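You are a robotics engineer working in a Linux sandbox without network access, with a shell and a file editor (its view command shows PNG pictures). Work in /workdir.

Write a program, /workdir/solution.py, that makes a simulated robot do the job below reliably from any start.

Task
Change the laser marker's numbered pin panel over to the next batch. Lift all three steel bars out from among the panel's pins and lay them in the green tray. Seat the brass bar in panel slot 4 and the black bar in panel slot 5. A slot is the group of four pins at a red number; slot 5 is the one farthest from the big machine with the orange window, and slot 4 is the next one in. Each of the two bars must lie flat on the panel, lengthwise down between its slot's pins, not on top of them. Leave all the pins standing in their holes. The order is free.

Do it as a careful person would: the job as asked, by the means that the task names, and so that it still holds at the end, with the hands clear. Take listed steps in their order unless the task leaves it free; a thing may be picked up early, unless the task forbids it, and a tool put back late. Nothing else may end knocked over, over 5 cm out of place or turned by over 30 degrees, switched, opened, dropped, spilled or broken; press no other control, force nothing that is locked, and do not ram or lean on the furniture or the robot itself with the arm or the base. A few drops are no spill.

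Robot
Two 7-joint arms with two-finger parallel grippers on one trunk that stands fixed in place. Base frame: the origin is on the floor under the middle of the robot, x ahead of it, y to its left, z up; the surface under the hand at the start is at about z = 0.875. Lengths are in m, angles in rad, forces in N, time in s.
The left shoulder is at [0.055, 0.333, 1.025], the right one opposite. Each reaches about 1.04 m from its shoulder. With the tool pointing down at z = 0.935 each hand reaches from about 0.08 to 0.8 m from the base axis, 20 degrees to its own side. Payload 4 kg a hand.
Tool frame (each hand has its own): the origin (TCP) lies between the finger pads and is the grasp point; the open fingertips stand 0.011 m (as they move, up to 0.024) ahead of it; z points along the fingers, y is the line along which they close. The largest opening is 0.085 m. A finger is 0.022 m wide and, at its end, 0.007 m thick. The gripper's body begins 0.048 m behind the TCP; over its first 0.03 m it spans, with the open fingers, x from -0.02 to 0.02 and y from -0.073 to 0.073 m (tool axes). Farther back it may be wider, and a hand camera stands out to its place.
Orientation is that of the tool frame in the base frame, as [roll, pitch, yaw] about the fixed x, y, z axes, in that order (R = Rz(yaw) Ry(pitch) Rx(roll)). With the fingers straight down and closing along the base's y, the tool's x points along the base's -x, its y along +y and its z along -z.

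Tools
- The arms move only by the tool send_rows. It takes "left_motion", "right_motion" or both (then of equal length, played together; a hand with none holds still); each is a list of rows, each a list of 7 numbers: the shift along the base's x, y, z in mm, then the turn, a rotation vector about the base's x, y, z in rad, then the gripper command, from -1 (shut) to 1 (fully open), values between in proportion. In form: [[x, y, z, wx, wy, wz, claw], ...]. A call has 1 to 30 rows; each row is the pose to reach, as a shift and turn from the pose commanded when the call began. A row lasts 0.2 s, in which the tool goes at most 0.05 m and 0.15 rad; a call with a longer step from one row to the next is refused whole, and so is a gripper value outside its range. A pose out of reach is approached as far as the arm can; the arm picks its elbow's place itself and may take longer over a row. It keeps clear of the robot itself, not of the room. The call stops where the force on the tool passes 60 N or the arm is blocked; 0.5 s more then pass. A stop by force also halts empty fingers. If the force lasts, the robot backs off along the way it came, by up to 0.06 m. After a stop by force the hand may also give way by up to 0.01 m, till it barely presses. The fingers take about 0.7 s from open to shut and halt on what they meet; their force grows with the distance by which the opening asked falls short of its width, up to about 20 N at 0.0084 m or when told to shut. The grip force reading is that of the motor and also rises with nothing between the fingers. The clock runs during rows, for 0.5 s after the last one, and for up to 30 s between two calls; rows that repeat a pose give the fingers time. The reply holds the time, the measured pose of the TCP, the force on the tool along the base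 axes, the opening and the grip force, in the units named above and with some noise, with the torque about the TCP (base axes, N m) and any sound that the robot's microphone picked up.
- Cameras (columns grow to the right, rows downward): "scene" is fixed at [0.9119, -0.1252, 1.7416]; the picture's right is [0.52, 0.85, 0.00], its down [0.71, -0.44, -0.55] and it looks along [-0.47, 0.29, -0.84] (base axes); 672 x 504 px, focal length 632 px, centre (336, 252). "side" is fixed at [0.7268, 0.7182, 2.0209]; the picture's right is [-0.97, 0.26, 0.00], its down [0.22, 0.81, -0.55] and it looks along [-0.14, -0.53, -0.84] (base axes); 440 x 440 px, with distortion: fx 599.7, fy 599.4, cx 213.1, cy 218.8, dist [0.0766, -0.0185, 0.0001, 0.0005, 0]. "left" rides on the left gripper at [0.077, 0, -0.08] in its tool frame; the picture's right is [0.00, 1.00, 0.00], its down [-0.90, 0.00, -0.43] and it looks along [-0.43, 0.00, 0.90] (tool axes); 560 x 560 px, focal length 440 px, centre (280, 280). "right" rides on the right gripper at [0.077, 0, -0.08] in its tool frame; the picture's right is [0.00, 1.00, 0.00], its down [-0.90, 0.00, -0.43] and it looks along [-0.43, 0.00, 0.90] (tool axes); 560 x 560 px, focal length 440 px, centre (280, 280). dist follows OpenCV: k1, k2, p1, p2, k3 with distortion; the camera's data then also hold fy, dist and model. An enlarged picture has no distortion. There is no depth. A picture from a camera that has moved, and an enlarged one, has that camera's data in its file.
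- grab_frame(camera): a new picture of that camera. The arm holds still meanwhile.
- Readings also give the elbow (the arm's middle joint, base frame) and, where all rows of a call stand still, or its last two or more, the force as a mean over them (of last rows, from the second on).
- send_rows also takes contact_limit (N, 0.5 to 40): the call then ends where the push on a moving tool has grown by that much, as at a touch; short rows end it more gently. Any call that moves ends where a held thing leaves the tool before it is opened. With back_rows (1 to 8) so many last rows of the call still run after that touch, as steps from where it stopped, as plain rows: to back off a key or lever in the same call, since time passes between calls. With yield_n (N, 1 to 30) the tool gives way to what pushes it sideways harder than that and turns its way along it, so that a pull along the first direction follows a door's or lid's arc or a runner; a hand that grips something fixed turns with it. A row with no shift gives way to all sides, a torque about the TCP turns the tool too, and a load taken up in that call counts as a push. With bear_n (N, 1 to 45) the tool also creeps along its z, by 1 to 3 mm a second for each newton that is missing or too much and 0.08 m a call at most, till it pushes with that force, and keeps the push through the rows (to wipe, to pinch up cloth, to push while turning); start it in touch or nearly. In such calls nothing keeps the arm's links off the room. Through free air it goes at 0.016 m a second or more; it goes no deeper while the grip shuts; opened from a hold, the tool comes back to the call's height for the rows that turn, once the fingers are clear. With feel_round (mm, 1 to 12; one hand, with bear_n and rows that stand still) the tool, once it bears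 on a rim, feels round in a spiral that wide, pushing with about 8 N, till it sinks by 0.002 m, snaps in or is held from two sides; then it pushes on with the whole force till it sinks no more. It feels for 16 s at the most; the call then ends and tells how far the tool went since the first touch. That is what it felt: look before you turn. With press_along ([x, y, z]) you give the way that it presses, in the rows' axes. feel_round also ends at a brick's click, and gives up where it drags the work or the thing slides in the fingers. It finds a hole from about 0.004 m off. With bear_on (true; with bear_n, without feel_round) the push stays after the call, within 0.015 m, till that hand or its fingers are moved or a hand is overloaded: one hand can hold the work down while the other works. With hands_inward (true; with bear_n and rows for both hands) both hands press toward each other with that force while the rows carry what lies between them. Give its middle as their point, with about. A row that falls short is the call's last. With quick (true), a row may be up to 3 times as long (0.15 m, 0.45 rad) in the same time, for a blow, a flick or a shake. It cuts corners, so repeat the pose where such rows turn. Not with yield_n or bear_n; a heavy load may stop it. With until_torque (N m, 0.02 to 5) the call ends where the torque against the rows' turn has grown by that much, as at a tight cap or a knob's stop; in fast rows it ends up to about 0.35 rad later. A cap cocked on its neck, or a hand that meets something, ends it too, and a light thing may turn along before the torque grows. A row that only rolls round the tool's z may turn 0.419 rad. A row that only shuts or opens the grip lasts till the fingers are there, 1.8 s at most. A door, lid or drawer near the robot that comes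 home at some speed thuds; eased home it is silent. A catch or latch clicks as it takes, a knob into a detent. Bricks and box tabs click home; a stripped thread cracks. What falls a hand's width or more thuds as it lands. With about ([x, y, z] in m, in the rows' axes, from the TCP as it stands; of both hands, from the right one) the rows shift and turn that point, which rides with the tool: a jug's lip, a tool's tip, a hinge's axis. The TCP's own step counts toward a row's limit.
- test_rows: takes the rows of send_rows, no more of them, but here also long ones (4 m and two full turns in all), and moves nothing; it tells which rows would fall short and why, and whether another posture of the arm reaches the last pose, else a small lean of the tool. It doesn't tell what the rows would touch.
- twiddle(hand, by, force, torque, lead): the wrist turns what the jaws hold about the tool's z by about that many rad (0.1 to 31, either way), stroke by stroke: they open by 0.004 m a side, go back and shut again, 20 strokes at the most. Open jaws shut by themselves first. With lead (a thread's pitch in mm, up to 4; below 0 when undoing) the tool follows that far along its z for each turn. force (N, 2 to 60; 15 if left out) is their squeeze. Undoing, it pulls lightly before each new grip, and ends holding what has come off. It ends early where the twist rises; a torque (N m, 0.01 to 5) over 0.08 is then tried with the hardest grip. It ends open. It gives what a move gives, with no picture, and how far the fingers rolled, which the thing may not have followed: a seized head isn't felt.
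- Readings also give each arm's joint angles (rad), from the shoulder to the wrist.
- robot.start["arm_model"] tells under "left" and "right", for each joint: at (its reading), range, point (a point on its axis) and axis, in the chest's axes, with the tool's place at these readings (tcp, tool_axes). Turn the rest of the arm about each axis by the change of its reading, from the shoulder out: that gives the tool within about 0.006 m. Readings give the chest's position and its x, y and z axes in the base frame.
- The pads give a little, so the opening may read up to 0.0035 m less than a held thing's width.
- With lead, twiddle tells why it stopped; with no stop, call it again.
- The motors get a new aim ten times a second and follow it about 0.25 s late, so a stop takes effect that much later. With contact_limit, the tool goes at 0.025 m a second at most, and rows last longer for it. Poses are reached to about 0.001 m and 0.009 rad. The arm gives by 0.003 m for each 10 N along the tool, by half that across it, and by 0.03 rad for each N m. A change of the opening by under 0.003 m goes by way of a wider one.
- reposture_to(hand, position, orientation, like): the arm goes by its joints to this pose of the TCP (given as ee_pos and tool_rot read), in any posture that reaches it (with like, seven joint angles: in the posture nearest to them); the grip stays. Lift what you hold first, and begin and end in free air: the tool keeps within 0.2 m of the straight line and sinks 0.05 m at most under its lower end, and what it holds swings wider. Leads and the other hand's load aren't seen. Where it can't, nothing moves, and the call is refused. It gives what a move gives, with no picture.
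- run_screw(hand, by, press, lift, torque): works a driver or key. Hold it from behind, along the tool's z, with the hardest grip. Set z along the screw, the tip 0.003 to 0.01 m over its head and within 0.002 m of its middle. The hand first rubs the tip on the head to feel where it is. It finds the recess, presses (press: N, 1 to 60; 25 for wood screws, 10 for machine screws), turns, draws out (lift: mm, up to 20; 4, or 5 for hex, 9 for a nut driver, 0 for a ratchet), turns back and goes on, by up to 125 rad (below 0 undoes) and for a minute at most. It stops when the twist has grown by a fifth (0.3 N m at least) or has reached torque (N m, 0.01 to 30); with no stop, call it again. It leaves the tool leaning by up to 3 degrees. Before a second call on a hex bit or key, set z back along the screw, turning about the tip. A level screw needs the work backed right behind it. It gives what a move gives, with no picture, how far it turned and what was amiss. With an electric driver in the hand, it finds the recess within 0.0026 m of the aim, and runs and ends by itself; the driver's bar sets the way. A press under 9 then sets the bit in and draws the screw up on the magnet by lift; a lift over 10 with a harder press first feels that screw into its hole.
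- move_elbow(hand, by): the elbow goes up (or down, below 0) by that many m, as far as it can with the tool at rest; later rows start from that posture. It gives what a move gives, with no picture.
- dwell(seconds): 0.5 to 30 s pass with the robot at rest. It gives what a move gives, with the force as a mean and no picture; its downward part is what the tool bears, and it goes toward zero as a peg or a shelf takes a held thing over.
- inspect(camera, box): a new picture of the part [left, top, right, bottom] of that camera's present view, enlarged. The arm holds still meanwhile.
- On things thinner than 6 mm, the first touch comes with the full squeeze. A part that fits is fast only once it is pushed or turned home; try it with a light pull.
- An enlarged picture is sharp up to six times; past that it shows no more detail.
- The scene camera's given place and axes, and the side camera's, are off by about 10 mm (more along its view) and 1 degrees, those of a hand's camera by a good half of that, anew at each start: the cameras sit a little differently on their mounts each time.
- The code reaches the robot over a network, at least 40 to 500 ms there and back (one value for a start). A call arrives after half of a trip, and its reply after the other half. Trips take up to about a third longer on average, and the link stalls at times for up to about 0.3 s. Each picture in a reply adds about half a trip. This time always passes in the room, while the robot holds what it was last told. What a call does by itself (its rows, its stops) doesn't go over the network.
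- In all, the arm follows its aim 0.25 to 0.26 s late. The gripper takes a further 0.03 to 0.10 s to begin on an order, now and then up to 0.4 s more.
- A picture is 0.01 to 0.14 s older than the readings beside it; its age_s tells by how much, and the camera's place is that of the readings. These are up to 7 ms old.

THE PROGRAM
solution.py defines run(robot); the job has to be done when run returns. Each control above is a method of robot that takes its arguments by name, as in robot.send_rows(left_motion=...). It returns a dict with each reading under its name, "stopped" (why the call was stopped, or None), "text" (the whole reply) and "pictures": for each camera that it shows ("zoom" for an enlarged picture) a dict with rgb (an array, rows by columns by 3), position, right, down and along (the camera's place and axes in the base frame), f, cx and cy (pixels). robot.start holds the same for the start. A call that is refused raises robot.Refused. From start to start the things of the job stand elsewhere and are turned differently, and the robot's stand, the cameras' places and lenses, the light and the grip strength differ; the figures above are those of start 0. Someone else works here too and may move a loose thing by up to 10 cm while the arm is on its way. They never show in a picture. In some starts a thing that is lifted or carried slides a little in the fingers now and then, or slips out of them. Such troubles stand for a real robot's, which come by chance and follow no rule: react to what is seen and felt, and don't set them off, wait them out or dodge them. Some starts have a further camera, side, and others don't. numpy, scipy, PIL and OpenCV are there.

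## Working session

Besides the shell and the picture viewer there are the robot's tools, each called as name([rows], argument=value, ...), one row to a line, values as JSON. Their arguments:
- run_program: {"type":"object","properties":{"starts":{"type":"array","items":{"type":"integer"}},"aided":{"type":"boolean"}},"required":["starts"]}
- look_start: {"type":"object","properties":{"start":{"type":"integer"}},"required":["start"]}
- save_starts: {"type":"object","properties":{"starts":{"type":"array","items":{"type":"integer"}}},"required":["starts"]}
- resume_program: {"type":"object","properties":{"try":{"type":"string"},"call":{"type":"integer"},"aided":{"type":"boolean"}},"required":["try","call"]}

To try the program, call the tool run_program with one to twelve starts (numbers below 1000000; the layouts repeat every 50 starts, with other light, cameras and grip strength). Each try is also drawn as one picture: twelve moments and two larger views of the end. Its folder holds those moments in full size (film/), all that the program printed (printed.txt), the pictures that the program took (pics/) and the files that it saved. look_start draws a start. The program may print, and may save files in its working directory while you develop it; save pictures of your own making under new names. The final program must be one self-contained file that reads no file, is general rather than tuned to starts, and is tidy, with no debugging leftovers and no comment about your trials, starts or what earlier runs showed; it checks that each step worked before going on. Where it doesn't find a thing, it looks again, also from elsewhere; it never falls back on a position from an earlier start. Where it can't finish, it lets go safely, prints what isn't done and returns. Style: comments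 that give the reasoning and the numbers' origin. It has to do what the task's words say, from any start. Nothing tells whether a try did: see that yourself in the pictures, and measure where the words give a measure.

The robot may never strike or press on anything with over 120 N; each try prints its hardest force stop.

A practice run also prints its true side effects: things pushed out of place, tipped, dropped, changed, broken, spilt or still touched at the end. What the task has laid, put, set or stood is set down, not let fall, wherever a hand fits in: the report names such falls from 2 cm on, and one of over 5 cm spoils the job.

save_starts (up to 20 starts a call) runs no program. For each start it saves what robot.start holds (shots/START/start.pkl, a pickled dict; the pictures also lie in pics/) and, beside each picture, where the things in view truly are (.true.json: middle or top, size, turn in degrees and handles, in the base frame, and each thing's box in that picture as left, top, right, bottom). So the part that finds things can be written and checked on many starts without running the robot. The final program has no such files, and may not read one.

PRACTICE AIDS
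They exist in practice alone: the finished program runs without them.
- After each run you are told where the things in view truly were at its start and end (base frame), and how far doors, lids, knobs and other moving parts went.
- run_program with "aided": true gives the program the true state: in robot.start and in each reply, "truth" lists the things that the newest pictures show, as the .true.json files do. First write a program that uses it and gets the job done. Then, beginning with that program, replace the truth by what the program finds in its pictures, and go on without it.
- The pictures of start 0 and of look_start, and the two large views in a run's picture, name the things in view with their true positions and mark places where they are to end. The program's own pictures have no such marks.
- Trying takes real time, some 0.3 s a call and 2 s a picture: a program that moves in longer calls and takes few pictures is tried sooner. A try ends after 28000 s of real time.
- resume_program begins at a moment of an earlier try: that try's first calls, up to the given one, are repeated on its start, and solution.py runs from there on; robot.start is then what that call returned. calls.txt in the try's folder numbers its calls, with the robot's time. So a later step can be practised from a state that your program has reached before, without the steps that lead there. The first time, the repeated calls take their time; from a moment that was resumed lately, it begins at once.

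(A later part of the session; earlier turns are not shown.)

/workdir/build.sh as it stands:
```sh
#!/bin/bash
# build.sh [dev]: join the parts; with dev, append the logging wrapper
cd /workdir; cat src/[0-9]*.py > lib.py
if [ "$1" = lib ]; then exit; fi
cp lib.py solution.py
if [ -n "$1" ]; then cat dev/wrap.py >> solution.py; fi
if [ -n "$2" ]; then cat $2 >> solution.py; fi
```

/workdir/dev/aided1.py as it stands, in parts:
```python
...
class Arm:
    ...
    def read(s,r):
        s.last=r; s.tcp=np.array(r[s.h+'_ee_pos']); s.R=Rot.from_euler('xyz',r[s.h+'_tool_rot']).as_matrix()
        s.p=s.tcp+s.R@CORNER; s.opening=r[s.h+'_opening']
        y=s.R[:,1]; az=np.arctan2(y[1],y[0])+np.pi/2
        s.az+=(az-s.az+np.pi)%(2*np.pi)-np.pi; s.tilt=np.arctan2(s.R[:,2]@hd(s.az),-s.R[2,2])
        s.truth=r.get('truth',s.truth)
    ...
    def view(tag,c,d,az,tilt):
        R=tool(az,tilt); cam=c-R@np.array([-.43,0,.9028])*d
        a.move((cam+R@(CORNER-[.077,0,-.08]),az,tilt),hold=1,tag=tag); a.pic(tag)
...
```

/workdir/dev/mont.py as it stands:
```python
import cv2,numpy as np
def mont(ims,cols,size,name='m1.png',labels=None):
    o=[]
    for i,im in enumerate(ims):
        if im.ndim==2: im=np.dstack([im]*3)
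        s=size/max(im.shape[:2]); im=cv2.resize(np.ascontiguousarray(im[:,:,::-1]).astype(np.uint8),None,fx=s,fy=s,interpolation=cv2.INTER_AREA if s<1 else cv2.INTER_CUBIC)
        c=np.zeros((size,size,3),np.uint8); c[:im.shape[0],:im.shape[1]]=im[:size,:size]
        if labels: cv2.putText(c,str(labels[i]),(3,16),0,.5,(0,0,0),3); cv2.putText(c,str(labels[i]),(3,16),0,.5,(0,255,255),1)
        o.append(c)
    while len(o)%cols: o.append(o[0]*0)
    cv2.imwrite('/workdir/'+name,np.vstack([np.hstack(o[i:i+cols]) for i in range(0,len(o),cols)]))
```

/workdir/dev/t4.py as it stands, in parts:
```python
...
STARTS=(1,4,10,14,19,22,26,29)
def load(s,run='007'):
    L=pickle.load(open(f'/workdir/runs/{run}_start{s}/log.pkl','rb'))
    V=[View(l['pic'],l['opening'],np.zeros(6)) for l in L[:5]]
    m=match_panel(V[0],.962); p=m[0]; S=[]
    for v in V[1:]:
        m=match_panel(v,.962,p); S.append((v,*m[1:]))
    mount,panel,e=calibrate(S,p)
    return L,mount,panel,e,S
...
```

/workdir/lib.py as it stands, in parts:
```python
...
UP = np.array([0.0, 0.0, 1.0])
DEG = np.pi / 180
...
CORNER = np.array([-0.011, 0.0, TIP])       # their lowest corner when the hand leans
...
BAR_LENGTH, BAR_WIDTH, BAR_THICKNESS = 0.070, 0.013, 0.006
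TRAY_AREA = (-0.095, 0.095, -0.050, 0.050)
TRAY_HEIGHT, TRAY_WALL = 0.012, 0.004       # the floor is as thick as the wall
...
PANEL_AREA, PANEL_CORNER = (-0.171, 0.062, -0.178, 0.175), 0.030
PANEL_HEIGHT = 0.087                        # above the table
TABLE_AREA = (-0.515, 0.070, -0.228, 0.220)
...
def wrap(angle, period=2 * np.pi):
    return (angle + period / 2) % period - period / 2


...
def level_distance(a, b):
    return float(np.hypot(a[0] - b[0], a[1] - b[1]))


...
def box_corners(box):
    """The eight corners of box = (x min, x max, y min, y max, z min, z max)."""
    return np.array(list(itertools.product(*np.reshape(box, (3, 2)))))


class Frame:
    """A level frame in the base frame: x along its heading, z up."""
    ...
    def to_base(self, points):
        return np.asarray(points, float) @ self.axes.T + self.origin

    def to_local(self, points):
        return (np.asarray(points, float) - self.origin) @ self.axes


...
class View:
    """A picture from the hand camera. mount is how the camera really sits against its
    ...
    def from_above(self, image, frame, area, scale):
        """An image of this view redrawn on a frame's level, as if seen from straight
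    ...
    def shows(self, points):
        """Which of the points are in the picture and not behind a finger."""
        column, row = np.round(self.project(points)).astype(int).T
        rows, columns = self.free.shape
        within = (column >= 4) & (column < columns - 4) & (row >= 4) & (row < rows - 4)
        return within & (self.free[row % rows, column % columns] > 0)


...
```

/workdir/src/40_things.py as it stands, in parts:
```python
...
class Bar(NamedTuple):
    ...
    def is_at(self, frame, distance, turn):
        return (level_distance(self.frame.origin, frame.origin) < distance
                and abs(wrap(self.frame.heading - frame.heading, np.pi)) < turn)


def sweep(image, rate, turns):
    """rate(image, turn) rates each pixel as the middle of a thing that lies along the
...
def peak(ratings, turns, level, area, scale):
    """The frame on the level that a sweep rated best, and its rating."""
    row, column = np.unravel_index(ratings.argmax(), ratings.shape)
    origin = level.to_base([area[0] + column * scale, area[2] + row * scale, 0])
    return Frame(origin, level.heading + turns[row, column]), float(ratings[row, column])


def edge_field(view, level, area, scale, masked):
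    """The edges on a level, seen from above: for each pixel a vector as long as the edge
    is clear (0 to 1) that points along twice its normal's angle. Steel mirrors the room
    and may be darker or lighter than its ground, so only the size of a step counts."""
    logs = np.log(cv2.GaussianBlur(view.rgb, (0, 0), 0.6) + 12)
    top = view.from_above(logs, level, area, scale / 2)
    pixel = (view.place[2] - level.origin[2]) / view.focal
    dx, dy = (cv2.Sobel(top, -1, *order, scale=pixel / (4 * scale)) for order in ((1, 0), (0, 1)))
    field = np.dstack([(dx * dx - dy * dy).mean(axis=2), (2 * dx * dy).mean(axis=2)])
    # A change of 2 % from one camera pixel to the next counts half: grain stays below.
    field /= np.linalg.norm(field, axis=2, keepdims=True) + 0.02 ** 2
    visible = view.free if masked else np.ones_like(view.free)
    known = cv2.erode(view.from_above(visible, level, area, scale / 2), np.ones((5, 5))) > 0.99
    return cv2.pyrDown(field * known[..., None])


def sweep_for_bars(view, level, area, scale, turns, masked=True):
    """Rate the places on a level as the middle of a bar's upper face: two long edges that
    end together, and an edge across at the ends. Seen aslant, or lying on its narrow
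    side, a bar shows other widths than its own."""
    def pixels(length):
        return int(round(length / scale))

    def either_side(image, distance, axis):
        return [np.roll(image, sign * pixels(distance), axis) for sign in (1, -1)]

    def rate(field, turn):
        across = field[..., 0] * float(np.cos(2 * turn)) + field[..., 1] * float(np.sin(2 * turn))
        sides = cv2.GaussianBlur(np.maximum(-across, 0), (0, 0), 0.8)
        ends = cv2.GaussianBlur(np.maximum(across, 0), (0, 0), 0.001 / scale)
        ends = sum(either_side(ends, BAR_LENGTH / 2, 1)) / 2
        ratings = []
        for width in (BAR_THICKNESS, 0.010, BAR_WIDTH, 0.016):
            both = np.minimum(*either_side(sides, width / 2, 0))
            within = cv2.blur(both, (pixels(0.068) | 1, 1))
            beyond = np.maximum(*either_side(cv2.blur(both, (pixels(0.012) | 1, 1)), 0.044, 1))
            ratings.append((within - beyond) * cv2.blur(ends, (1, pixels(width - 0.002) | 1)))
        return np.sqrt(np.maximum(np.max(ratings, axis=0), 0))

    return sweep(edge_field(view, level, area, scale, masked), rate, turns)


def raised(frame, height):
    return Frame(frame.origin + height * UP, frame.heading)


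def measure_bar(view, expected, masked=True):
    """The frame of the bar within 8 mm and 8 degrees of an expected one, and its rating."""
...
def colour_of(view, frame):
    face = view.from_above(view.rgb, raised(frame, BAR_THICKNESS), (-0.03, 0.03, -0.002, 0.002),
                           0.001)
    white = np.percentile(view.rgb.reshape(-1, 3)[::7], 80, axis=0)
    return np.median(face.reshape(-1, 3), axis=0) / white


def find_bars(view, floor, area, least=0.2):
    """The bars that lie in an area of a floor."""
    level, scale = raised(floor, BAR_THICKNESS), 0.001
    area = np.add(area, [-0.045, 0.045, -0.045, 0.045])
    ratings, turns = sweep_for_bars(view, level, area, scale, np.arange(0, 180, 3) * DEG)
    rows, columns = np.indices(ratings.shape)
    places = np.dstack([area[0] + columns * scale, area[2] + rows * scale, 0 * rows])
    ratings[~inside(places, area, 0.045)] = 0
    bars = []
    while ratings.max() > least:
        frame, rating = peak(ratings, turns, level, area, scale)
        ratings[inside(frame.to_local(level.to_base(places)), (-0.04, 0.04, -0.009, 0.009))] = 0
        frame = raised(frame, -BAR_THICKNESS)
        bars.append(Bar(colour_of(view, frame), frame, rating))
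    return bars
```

```bash
cd /workdir && python3 - <<'E'
s=open('src/40_things.py').read()
a=s.index('def edge_field'); b=s.index('def raised')
s=s[:a]+'''def edge_field(view, level, area, scale, masked):
    """The edges on a level, seen from above: for each pixel how clear an edge it is (0 to
    1) and that times the cosine and sine of twice its normal's angle. Steel mirrors the
    room and may be darker or lighter than its ground, so only the size of a step counts."""
    logs = np.log(view.rgb + 12)
    # Taking off a blurred copy removes soft shadows and leaves the steps.
    fine = cv2.GaussianBlur(logs, (0, 0), 0.6) - cv2.GaussianBlur(logs, (0, 0), HP)* HK
    top = view.from_above(fine, level, area, scale / 2)
    pixel = (view.place[2] - level.origin[2]) / view.focal
    dx, dy = (cv2.Sobel(top, -1, *order, scale=pixel / (4 * scale)) for order in ((1, 0), (0, 1)))
    cosine, sine = (dx * dx - dy * dy).mean(axis=2), (2 * dx * dy).mean(axis=2)
    square = np.hypot(cosine, sine)
    visible = view.free if masked else np.ones_like(view.free)
    known = cv2.erode(view.from_above(visible, level, area, scale / 2), np.ones((5, 5))) > 0.99
    # A change of 2 % from one camera pixel to the next counts half: grain stays below.
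    return cv2.pyrDown(np.dstack([square, cosine, sine]) * (known / (square + H0 ** 2))[..., None])

HP,HK,H0,SH,IP=3,0,.02,3,1

def sweep_for_bars(view, level, area, scale, turns, masked=True):
    """Rate the places on a level as the middle of a bar's upper face: two long edges that
    end together, and an edge across at the ends. Seen aslant, or lying on its narrow
    side, a bar shows other widths than its own."""
    def mean(image, length, width):
        return cv2.blur(image, (int(round(length / scale)) | 1, int(round(width / scale)) | 1))

    def either_side(image, distance, axis):
        return [np.roll(image, sign * int(round(distance / scale)), axis) for sign in (1, -1)]

    def rate(field, turn):
        clear, cosine, sine = cv2.split(field)
        across = cosine * float(np.cos(2 * turn)) + sine * float(np.sin(2 * turn))
        sides = cv2.GaussianBlur(np.maximum(-SH * across - (SH - 1) * clear, 0), (0, 0), 0.6)
        ends = cv2.GaussianBlur(np.maximum(2 * across - clear, 0), (0, 0), 0.001 / scale)
        ends = sum(either_side(ends, BAR_LENGTH / 2, 1)) / 2
        thirds = mean(sides, 0.022, 0)
        edge = np.minimum(thirds, np.minimum(*either_side(thirds, 0.023, 1)))
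        edge -= sum(either_side(mean(sides, 0.012, 0), 0.044, 1)) / 2
        ratings = [np.minimum(*either_side(edge, width / 2, 0)) * mean(ends, 0, width - 0.002)
                   for width in (BAR_THICKNESS, 0.010, BAR_WIDTH, 0.016)]
        return np.sqrt(np.maximum(np.max(ratings, axis=0), 0)) - IP*mean(clear, 0.060, 0)

    return sweep(edge_field(view, level, area, scale, masked), rate, turns)


'''+s[b:]
s=s.replace("(-0.04, 0.04, -0.009, 0.009)","(-0.05, 0.05, -0.011, 0.011)").replace("least=0.2","least=0.12")
open('src/40_things.py','w').write(s)
E
./build.sh lib; cat > dev/t7.py <<'E'
from t4 import *
import t1, lib, os
import multiprocessing as mp
cv2.setNumThreads(1)
def truth_bars(l):
    return [(t['name'][:5],np.array(t['centre']),(t['yaw']+90)*DEG,t['tilt']) for t in l['truth'] if t['name'].endswith(' bar')]
def cases():
    if os.path.exists('cases.pkl'): return pickle.load(open('cases.pkl','rb'))
    C=[]
    for s in STARTS:
        L,mount,panel,e,S=load(s); T={}
        for l in L:
            for b in truth_bars(l): T[tuple(b[1])]=b
        for i,w in ((4,'P'),(5,'P'),(7,'T'),(8,'T')): C.append((f'{s}.{i}',L[i],mount,panel,w,list(T.values())))
    for s in (0,20,26):
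        L,mount,panel,e,S=t1.load(s)
        for i,w in ((-2,'P'),(-1,'T')): C.append((f'o{s}.{i}',L[i],mount,panel,w,truth_bars(L[i])))
    pickle.dump(C,open('cases.pkl','wb')); return C
def job(a):
    (name,l,mount,panel,w,T),par=a
    for k,v in par.items(): setattr(lib,k,v)
    table=Frame(panel.origin-UP*(PANEL_HEIGHT-.002),panel.heading)
    fl,area=(panel,PANEL_AREA) if w=='P' else (table,(-.515,-.165,-.228,.22))
    v=View(l['pic'],l['opening'],mount); B=find_bars(v,fl,area)
    T=[t for t in T if abs(t[1][2]-fl.origin[2])<.03 and v.shows(Frame(t[1],t[2]).to_base(box_corners((-.038,.038,-.008,.008,0,0)))).all()]
    tr=[max([b.rating for b in B if b.is_at(Frame(t[1],t[2]),.006,.1)],default=0) for t in T]
    fa=[(b.rating,np.round(panel.to_local(b.frame.origin)[:2],2).tolist()) for b in B if all(level_distance(b.frame.origin,t[1])>.006 for t in a[0][5]) and not b.kind[1]>1.3*b.kind[0]]
    return name,tr,max(fa,default=(0,0))
def test(par,sel=None):
    C=[c for c in cases() if sel is None or c[0] in sel]; t=time.time()
    with mp.Pool(2) as p: R=p.map(job,[(c,par) for c in C])
    print(par,f'{(time.time()-t)*2/len(C):.1f}s')
    print('  true',' '.join(f"{n}:{'/'.join(str(int(x*100)) for x in tr)}" for n,tr,f in R))
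    print('  false',' '.join(f"{n}:{int(f[0]*100)}{f[1]}" for n,tr,f in sorted(R,key=lambda r:-r[2][0])[:6]))
if __name__=='__main__':
    test({})
E
cd dev; python3 t7.py
```

```text
{} 3.7s
  true 1.4:46/53/59 1.5:21 1.7:51/40 1.8:59/40 4.4:48/52/59 4.5:24 4.7:57/44 4.8:57/33 10.4:18/0/38 10.5:20 10.7:56/61 10.8:55/60 14.4:54/60/60 14.5:17 14.7:39/44 14.8:48/52 19.4:52/54/61 19.5:24 19.7:52/47 19.8:55/40 22.4:52/61/58 22.5:16 22.7:38/39 22.8:46/48 26.4:33/41/48 26.5:0 26.7:33/32 26.8:58/31 29.4:58/62/65 29.5:19 29.7:34/42 29.8:47/37 o0.-2:26/56 o0.-1:30/48/15 o20.-2:12/12/31 o20.-1:0 o26.-2: o26.-1:
  false 1.4:00 1.5:00 1.7:00 1.8:00 4.4:00 4.5:00
```

```bash
cd /workdir && sed -i 's/least=0.12/least=0.03/' src/40_things.py && ./build.sh lib && cd dev && cat > t8.py <<'E'
from t7 import *
sel='1.5 10.4 14.5 22.5 26.5 26.4 26.7 22.7 4.8 10.7 o0.-2 o0.-1 o20.-2 o20.-1'.split()
for par in ({},{'H0':.012},{'H0':.012,'IP':.5},{'H0':.012,'HK':1,'IP':.5},{'H0':.02,'IP':0}): test(par,sel)
C={c[0]:c for c in cases()}; ims=[]
for n in ('26.5','22.5','10.4','o0.-1','o20.-2','o20.-1'):
    name,l,mount,panel,w,T=C[n]; v=View(l['pic'],l['opening'],mount)
    t=[t for t in T if t[0]=='steel' and v.shows(t[1][None])[0]][-1]; f=Frame(t[1]+UP*.003,t[2]); a=(-.06,.06,-.06,.06)
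    ims.append(v.from_above(v.rgb,f,a,.0003)); ims.append(edge_field(v,f,a,.001,True)[...,0]*255)
mont(ims,4,380)
E
python3 t8.py
```

```text
{} 4.0s
  true 1.5:21 4.8:57/33 10.4:18/9/38 10.7:56/61 14.5:17 22.5:16 22.7:38/39 26.4:33/41/48 26.5:11 26.7:33/32 o0.-2:26/56 o0.-1:30/48/15 o20.-2:12/12/31 o20.-1:0
  false 4.8:11[-0.24, -0.23] 22.7:6[-0.3, 0.06] 10.7:4[-0.18, -0.19] 1.5:00 10.4:00 14.5:00
{'H0': 0.012} 4.1s
  true 1.5:7 4.8:45/18 10.4:21/12/42 10.7:43/45 14.5:0 22.5:0 22.7:21/19 26.4:35/43/52 26.5:0 26.7:15/14 o0.-2:11/58 o0.-1:11/33/0 o20.-2:0/0/17 o20.-1:0
  false 4.8:9[-0.24, -0.23] 22.7:5[-0.3, 0.06] 10.7:3[-0.18, -0.19] 1.5:00 10.4:00 14.5:00
{'H0': 0.012, 'IP': 0.5} 4.1s
  true 1.5:23 4.8:61/33 10.4:21/12/42 10.7:59/61 14.5:19 22.5:20 22.7:46/43 26.4:36/44/52 26.5:13 26.7:43/36 o0.-2:27/59 o0.-1:31/53/18 o20.-2:18/18/31 o20.-1:0
  false 22.7:13[-0.3, 0.06] 4.8:13[-0.24, -0.23] 10.7:10[-0.18, -0.19] o0.-1:4[-0.27, 0.12] 26.7:3[-0.17, -0.19] 10.4:3[-0.01, -0.14]
{'H0': 0.012, 'HK': 1, 'IP': 0.5} 3.5s
  true 1.5:34 4.8:47/30 10.4:16/10/33 10.7:44/42 14.5:34 22.5:31 22.7:31/37 26.4:20/26/37 26.5:26 26.7:34/30 o0.-2:24/52 o0.-1:37/48/23 o20.-2:0/0/32 o20.-1:0
  false 10.4:3[-0.07, 0.16] 1.5:00 4.8:00 10.7:00 14.5:00 22.5:00
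{'H0': 0.02, 'IP': 0} 4.1s
  true 1.5:37 4.8:74/49 10.4:18/9/38 10.7:72/78 14.5:38 22.5:37 22.7:69/67 26.4:33/42/48 26.5:26 26.7:70/57 o0.-2:42/56 o0.-1:52/71/34 o20.-2:38/38/46 o20.-1:0
  false 4.8:40[-0.38, -0.19] 22.7:32[-0.28, 0.1] 10.7:30[-0.33, -0.19] o0.-1:23[-0.31, 0.14] 26.4:21[-0.0, 0.06] 26.7:20[-0.27, 0.1]
```

View /workdir/m1.png

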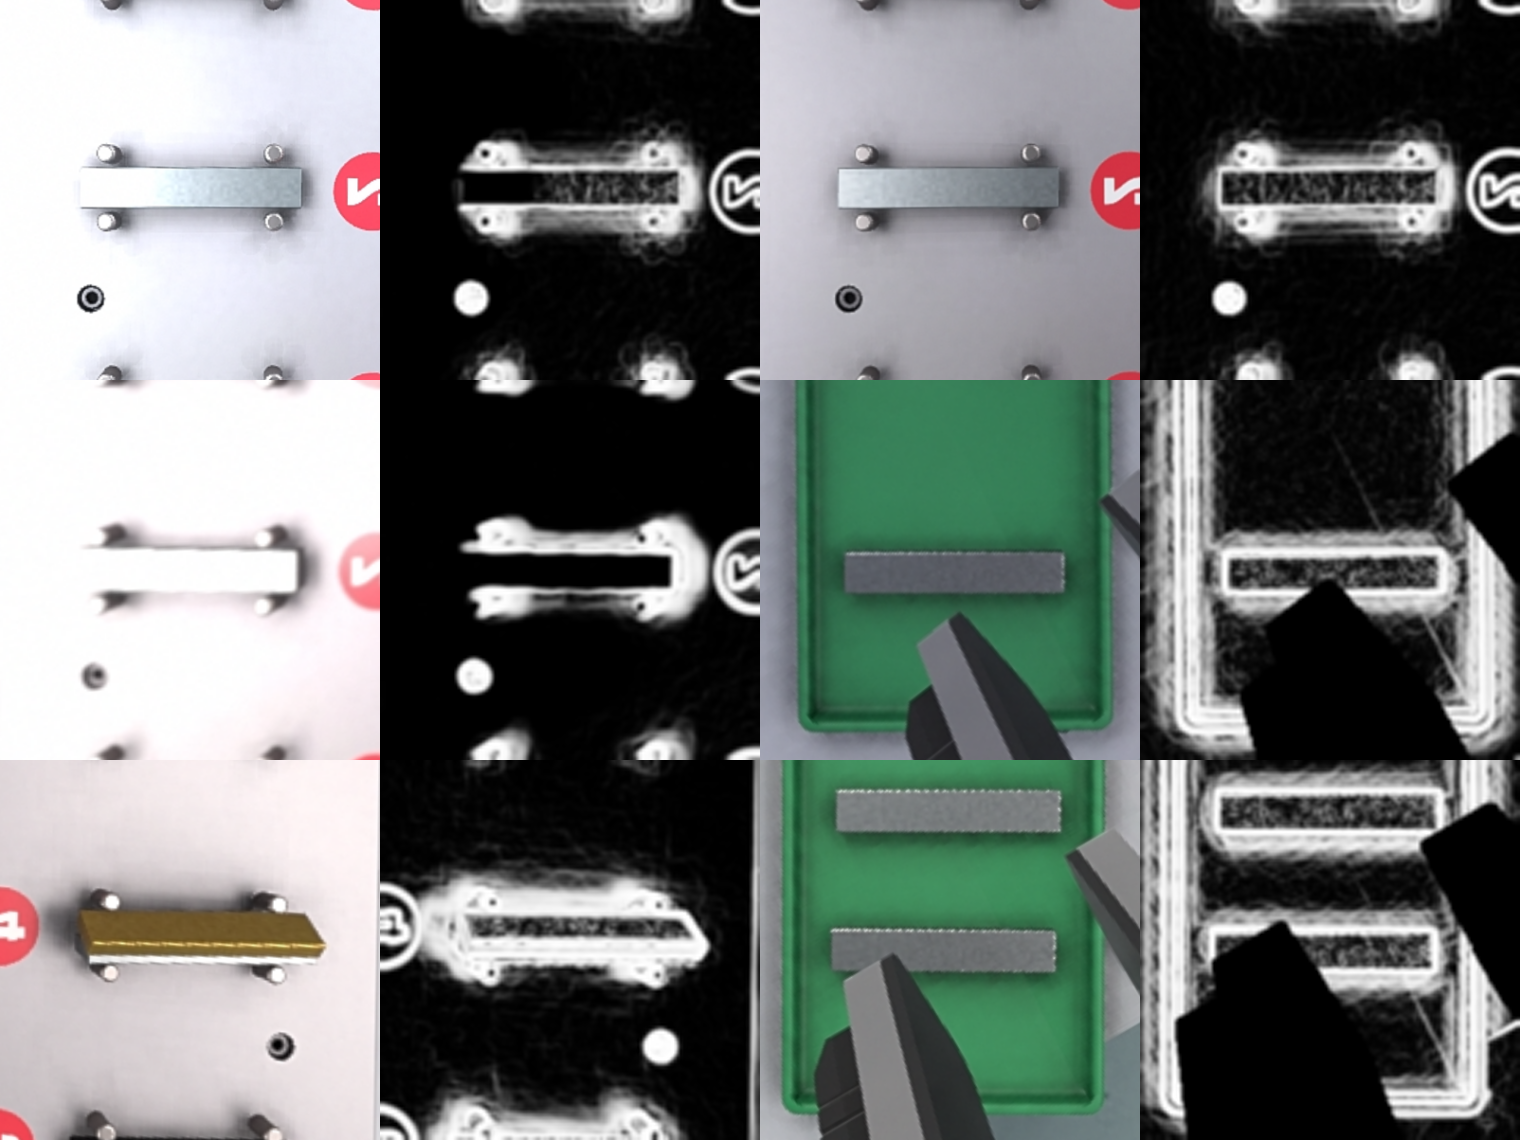

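```bash
cd /workdir && python3 - <<'E'
s=open('src/40_things.py').read()
s=s.replace("IP*mean(clear, 0.060, 0)","IP*mean(clear, 0.060, 0) - IS*mean(sides, 0.060, 0)").replace("HP,HK,H0,SH,IP=3,0,.02,3,1","HP,HK,H0,SH,IP,IS=3,1,.012,3,.5,0")
s=s.replace("np.arange(0, 180, 3)","np.arange(0, 180, 4)")
open('src/40_things.py','w').write(s)
E
./build.sh lib && cd dev && cat > t8.py <<'E'
from t7 import *
sel='1.5 10.4 14.5 26.5 26.4 26.7 22.7 4.8 10.7 19.7 o0.-2 o0.-1'.split()
for par in ({'IP':0},{'IP':0,'IS':.5},{'IP':0,'HP':2},{'IP':0,'HP':5},{'IP':0,'SH':2},{'IP':0,'H0':.008},{'IP':.25,'SH':2,'HP':5}): test(par,sel)
E
python3 t8.py
```

```text
{'IP': 0} 3.4s
  true 1.5:45 4.8:68/54 10.4:20/9/35 10.7:65/68 14.5:50 19.7:69/61 22.7:59/69 26.4:26/29/40 26.5:37 26.7:64/58 o0.-2:43/55 o0.-1:55/68/45
  false 22.7:31[-0.28, 0.09] 4.8:28[-0.24, -0.22] 10.4:22[-0.0, -0.06] 26.7:17[-0.27, 0.1] 19.7:16[-0.23, -0.04] 26.4:14[0.0, 0.08]
{'IP': 0, 'IS': 0.5} 3.2s
  true 1.5:45 4.8:63/45 10.4:16/11/34 10.7:61/59 14.5:50 19.7:67/53 22.7:58/61 26.4:21/26/37 26.5:37 26.7:63/55 o0.-2:39/52 o0.-1:54/67/45
  false 10.4:11[-0.07, 0.07] o0.-2:10[-0.07, -0.0] 4.8:9[-0.38, -0.19] 26.4:9[-0.14, -0.14] 22.7:8[-0.3, 0.06] 26.7:8[-0.47, -0.06]
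{'IP': 0, 'HP': 2} 3.1s
  true 1.5:48 4.8:62/51 10.4:19/11/31 10.7:58/71 14.5:47 19.7:64/60 22.7:60/73 26.4:26/30/46 26.5:39 26.7:57/56 o0.-2:40/55 o0.-1:50/68/39
  false 4.8:24[-0.24, -0.22] 22.7:23[-0.28, 0.1] 10.4:12[-0.0, -0.06] 10.7:12[-0.33, -0.19] 26.5:11[0.03, -0.18] 19.7:10[-0.23, -0.04]
{'IP': 0, 'HP': 5} 3.5s
  true 1.5:42 4.8:73/55 10.4:12/0/33 10.7:71/70 14.5:43 19.7:71/58 22.7:64/63 26.4:27/30/36 26.5:32 26.7:62/55 o0.-2:42/50 o0.-1:51/65/41
  false 22.7:38[-0.27, 0.1] 10.7:33[-0.23, -0.18] 4.8:31[-0.24, -0.22] 10.4:23[-0.0, 0.06] 26.7:21[-0.51, -0.07] 19.7:20[-0.28, 0.01]
{'IP': 0, 'SH': 2} 3.2s
  true 1.5:50 4.8:68/58 10.4:14/11/39 10.7:66/70 14.5:54 19.7:70/64 22.7:61/70 26.4:28/33/43 26.5:41 26.7:66/62 o0.-2:48/57 o0.-1:59/69/48
  false 22.7:33[-0.28, 0.09] 4.8:29[-0.24, -0.22] 10.4:24[-0.0, -0.06] 26.5:19[0.03, -0.18] 19.7:18[-0.23, -0.04] 26.7:18[-0.27, 0.1]
{'IP': 0, 'H0': 0.008} 3.2s
  true 1.5:46 4.8:71/55 10.4:0/12/35 10.7:68/69 14.5:52 19.7:71/62 22.7:59/69 26.4:30/30/45 26.5:38 26.7:65/58 o0.-2:43/59 o0.-1:55/69/45
  false 22.7:35[-0.28, 0.09] 4.8:30[-0.24, -0.22] 10.7:28[-0.23, -0.18] 10.4:23[-0.0, -0.06] 26.7:19[-0.27, 0.1] 19.7:18[-0.23, -0.04]
{'IP': 0.25, 'SH': 2, 'HP': 5} 3.0s
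  true 1.5:41 4.8:57/44 10.4:19/9/34 10.7:55/59 14.5:39 19.7:55/45 22.7:48/49 26.4:22/30/36 26.5:30 26.7:48/41 o0.-2:35/51 o0.-1:41/56/33
  false 22.7:20[-0.28, 0.09] 4.8:16[-0.24, -0.23] 10.7:15[-0.23, -0.18] o0.-2:6[-0.05, 0.16] 10.4:6[0.0, 0.06] 19.7:6[-0.28, 0.01]
```

```bash
cd /workdir && python3 - <<'E'
s=open('src/40_things.py').read()
s=s.replace(" - IP*mean(clear, 0.060, 0) - IS*mean(sides, 0.060, 0)"," - mean(sides, 0.060, 0) / 2").replace("\nHP,HK,H0,SH,IP,IS=3,1,.012,3,.5,0\n","\n")
s=s.replace("(0, 0), HP)* HK","(0, 0), 2.5)").replace("H0 ** 2","0.012 ** 2").replace("-SH * across - (SH - 1) * clear","-3 * across - 2 * clear").replace("A change of 2 %","A change of 1.2 %").replace("least=0.03","least=0.2")
s+='''

def green_from_above(view, level, area, scale):
    """A top view that is 1 where the tray's green shows, -1 elsewhere, 0 where unseen."""
    red, green, blue = cv2.split(cv2.GaussianBlur(view.rgb, (0, 0), 1))
    is_green = green - np.maximum(red, blue) > 0.15 * green + 3
    return view.from_above(np.where(is_green, 1, -1).astype(np.float32) * view.free, level, area,
                           scale)


def find_tray(views, table):
    """The tray's frame on the table, or None. At half the tray's height its outline is
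    wider than the tray by the same on all sides, so the middle comes out right."""
    level, scale = raised(table, TRAY_HEIGHT / 2), 0.002
    area = np.add(TABLE_AREA, [-0.08, 0.08, -0.08, 0.08])
    green = np.sign(sum(green_from_above(view, level, area, scale) for view in views))
    # Bars that lie in the tray hide its green: close gaps of up to 20 mm.
    green[cv2.morphologyEx(green, cv2.MORPH_CLOSE, np.ones((11, 11), np.uint8)) > 0] = 1
    size = tuple(int(2 * TRAY_AREA[k] / scale) | 1 for k in (1, 3))
    ratings, turns = sweep(cv2.GaussianBlur(green, (0, 0), 2),
                           lambda image, _: cv2.blur(image, size), np.arange(0, 180, 1.5) * DEG)
    frame, rating = peak(ratings, turns, level, area, scale)
    return raised(frame, -TRAY_HEIGHT / 2), rating
'''
open('src/40_things.py','w').write(s)
E
./build.sh lib && cd dev && cat > t9.py <<'E'
from t7 import *
C=cases()
for s in STARTS:
    L,mount,panel,e,S=load(s); table=raised(panel,-PANEL_HEIGHT); V=[View(L[i]['pic'],L[i]['opening'],mount) for i in (7,8)]
    t=[t for l in L for t in l['truth'] if t['name']=='done tray'][0]; tf=Frame(t['top'],t['yaw']*DEG); o=[]
    for vs in (V,V[:1],V[1:]):
        f,r=find_tray(vs,table); o.append(f"{np.round(tf.to_local(f.origin)[:2]*1000,1)} {wrap(f.heading-tf.heading,np.pi)/DEG:.1f} r{r:.2f}")
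    print(s,' | '.join(o))
for name,l,mount,panel,w,T in C:
    if name[0]!='o': continue
    v=View(l['pic'],l['opening'],mount)
    print(name,[(t[0],np.round(colour_of(v,Frame(t[1]-UP*.003,t[2]))*100).astype(int).tolist()) for t in T if v.shows(t[1][None])[0]])
for s in (0,20,26):
    L,mount,panel,e,S=t1.load(s); o=[]; table=raised(panel,-PANEL_HEIGHT)
    for l in L:
        v=View(l['pic'],l['opening'],mount); p=l['tcp']+l['R']@CORNER
        if l['tag'] in('hover','inhand','placed','gripped'):
            B=truth_bars(l)
            if not B: continue
            t=min(B,key=lambda t:level_distance(t[1],p)); tf=Frame(t[1]-UP*.003,np.arctan2(l['R'][1,1],l['R'][0,1])+np.pi/2); tf=Frame(tf.origin,tf.heading+wrap(t[2]-tf.heading,np.pi))
            f,r=measure_bar(v,Frame(tf.to_base([.002,.002,0]),tf.heading+.03),l['tag'] in('hover','placed'))
            o.append(f"{l['tag'][:3]} {t[0][:2]} {np.round(tf.to_local(f.origin)[:2]*1000,1).tolist()} {(f.heading-tf.heading)/DEG:.1f} r{r:.2f}")
        if l['tag']=='tray':
            t=[t for t in l['truth'] if t['name']=='done tray']
            if t: t=t[0]; tf=Frame(t['top'],t['yaw']*DEG); f,r=find_tray([v],table); o.append(f"TRAY {np.round(tf.to_local(f.origin)[:2]*1000,1)} {wrap(f.heading-tf.heading,np.pi)/DEG:.1f} r{r:.2f}")
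    print(s,' | '.join(o))
E
python3 t9.py
```

```text
1 [0.9 0.6] -0.1 r0.91 | [0.9 0.6] -0.1 r0.92 | [-1.1  0.1] -0.1 r0.91
4 [3.1 2. ] -0.3 r0.91 | [3.1 2. ] -0.3 r0.90 | [3.1 2. ] -0.3 r0.91
10 [1.8 2.5] 0.5 r0.90 | [1.7 0.5] 0.5 r0.90 | [1.8 2.5] 0.5 r0.91
14 [1.5 0.3] 0.0 r0.89 | [ 1.1 -1.7] 0.0 r0.90 | [1.5 0.3] 0.0 r0.90
19 [0.9 1. ] 0.1 r0.91 | [0.9 1. ] 0.1 r0.92 | [0.9 1. ] 0.1 r0.72
22 [-1.8 -1.7] -1.3 r0.90 | [ 0.2 -1.6] -1.3 r0.88 | [-1.8 -1.7] 0.2 r0.90
26 [ 0.7 -1.3] -0.0 r0.90 | [ 0.7 -1.3] -0.0 r0.91 | [-1.9 -0.3] -0.0 r0.90
29 [-0.9  1.5] -0.7 r0.91 | [-0.9  1.5] -2.2 r0.61 | [1.1 1.7] -0.7 r0.91
o0.-2 [('black', [20, 21, 22]), ('steel', [120, 120, 113])]
o0.-1 [('steel', [77, 78, 78]), ('brass', [153, 135, 75]), ('steel', [55, 57, 57])]
o20.-2 [('steel', [63, 53, 28]), ('brass', [51, 41, 19]), ('black', [21, 23, 23])]
o20.-1 [('steel', [66, 68, 67]), ('steel', [58, 59, 59])]
o26.-2 []
o26.-1 []
0 hov st [-1.7, 0.4] -0.3 r0.52 | gri st [-1.2, 0.9] -0.3 r0.44 | TRAY [ 47.4 -46.6] -89.2 r0.25 | hov st [-0.7, 0.2] -0.3 r0.46 | gri st [-1.4, -0.4] 0.2 r0.40 | TRAY [ 0.8 -2.3] -0.7 r0.36 | hov st [-0.9, -0.1] -0.3 r0.52 | gri st [-1.9, 0.1] 0.2 r0.44 | TRAY [-46.9 -43.6] 87.8 r0.31 | hov br [-0.7, 0.9] 0.2 r0.65 | gri br [-0.9, -0.1] 1.2 r0.54 | inh st [-1.2, 1.7] -0.3 r0.25 | hov bl [-0.7, 0.4] 0.7 r0.68 | gri bl [-1.5, 1.1] 1.7 r0.52 | inh bl [-1.0, 1.2] -0.3 r0.51 | pla bl [-1.2, 1.2] -0.3 r0.65
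20 hov st [0.4, -2.1] 0.7 r0.50 | gri st [1.1, -1.0] -0.3 r0.41 | TRAY [-299.5   50.9] 12.1 r0.00 | hov st [0.6, -1.3] 0.2 r0.50 | gri st [1.1, -1.0] -0.3 r0.38 | TRAY [-0.4  1.2] 0.1 r0.10 | hov st [-0.6, -1.6] 0.2 r0.45 | gri st [0.8, -1.0] 0.2 r0.38 | TRAY [-48.7 -42.6] 87.1 r0.24 | hov br [1.4, -1.5] 0.2 r0.63 | gri br [0.3, -1.1] 1.2 r0.45 | inh br [-0.4, -1.6] 0.2 r0.45 | pla br [4.0, 2.3] -1.3 r0.28 | hov bl [0.4, -2.6] 0.7 r0.65 | gri bl [0.9, -1.8] -0.3 r0.52 | inh bl [1.4, -2.0] -0.3 r0.48 | pla bl [-0.1, -1.8] 0.2 r0.67
26 hov st [0.0, 0.4] 0.2 r0.54 | gri st [-1.0, 0.4] -0.8 r0.41 | TRAY [ 46.4 -44.1] -90.0 r0.27 | hov st [-0.4, -0.1] -0.3 r0.48 | gri st [-0.7, 0.7] -1.3 r0.39 | TRAY [ 0.9 -1. ] 0.0 r0.13 | hov st [-0.5, 0.4] -0.3 r0.39 | gri st [-0.5, 0.4] -0.3 r0.38 | TRAY [-47.6 -44.5] -90.0 r0.25 | hov br [-0.2, 0.9] 0.2 r0.69 | gri br [0.0, 0.9] 0.7 r0.48 | inh br [-52.3, -21.6] -6.3 r0.00 | hov bl [-52.3, -21.6] -6.3 r0.00
```

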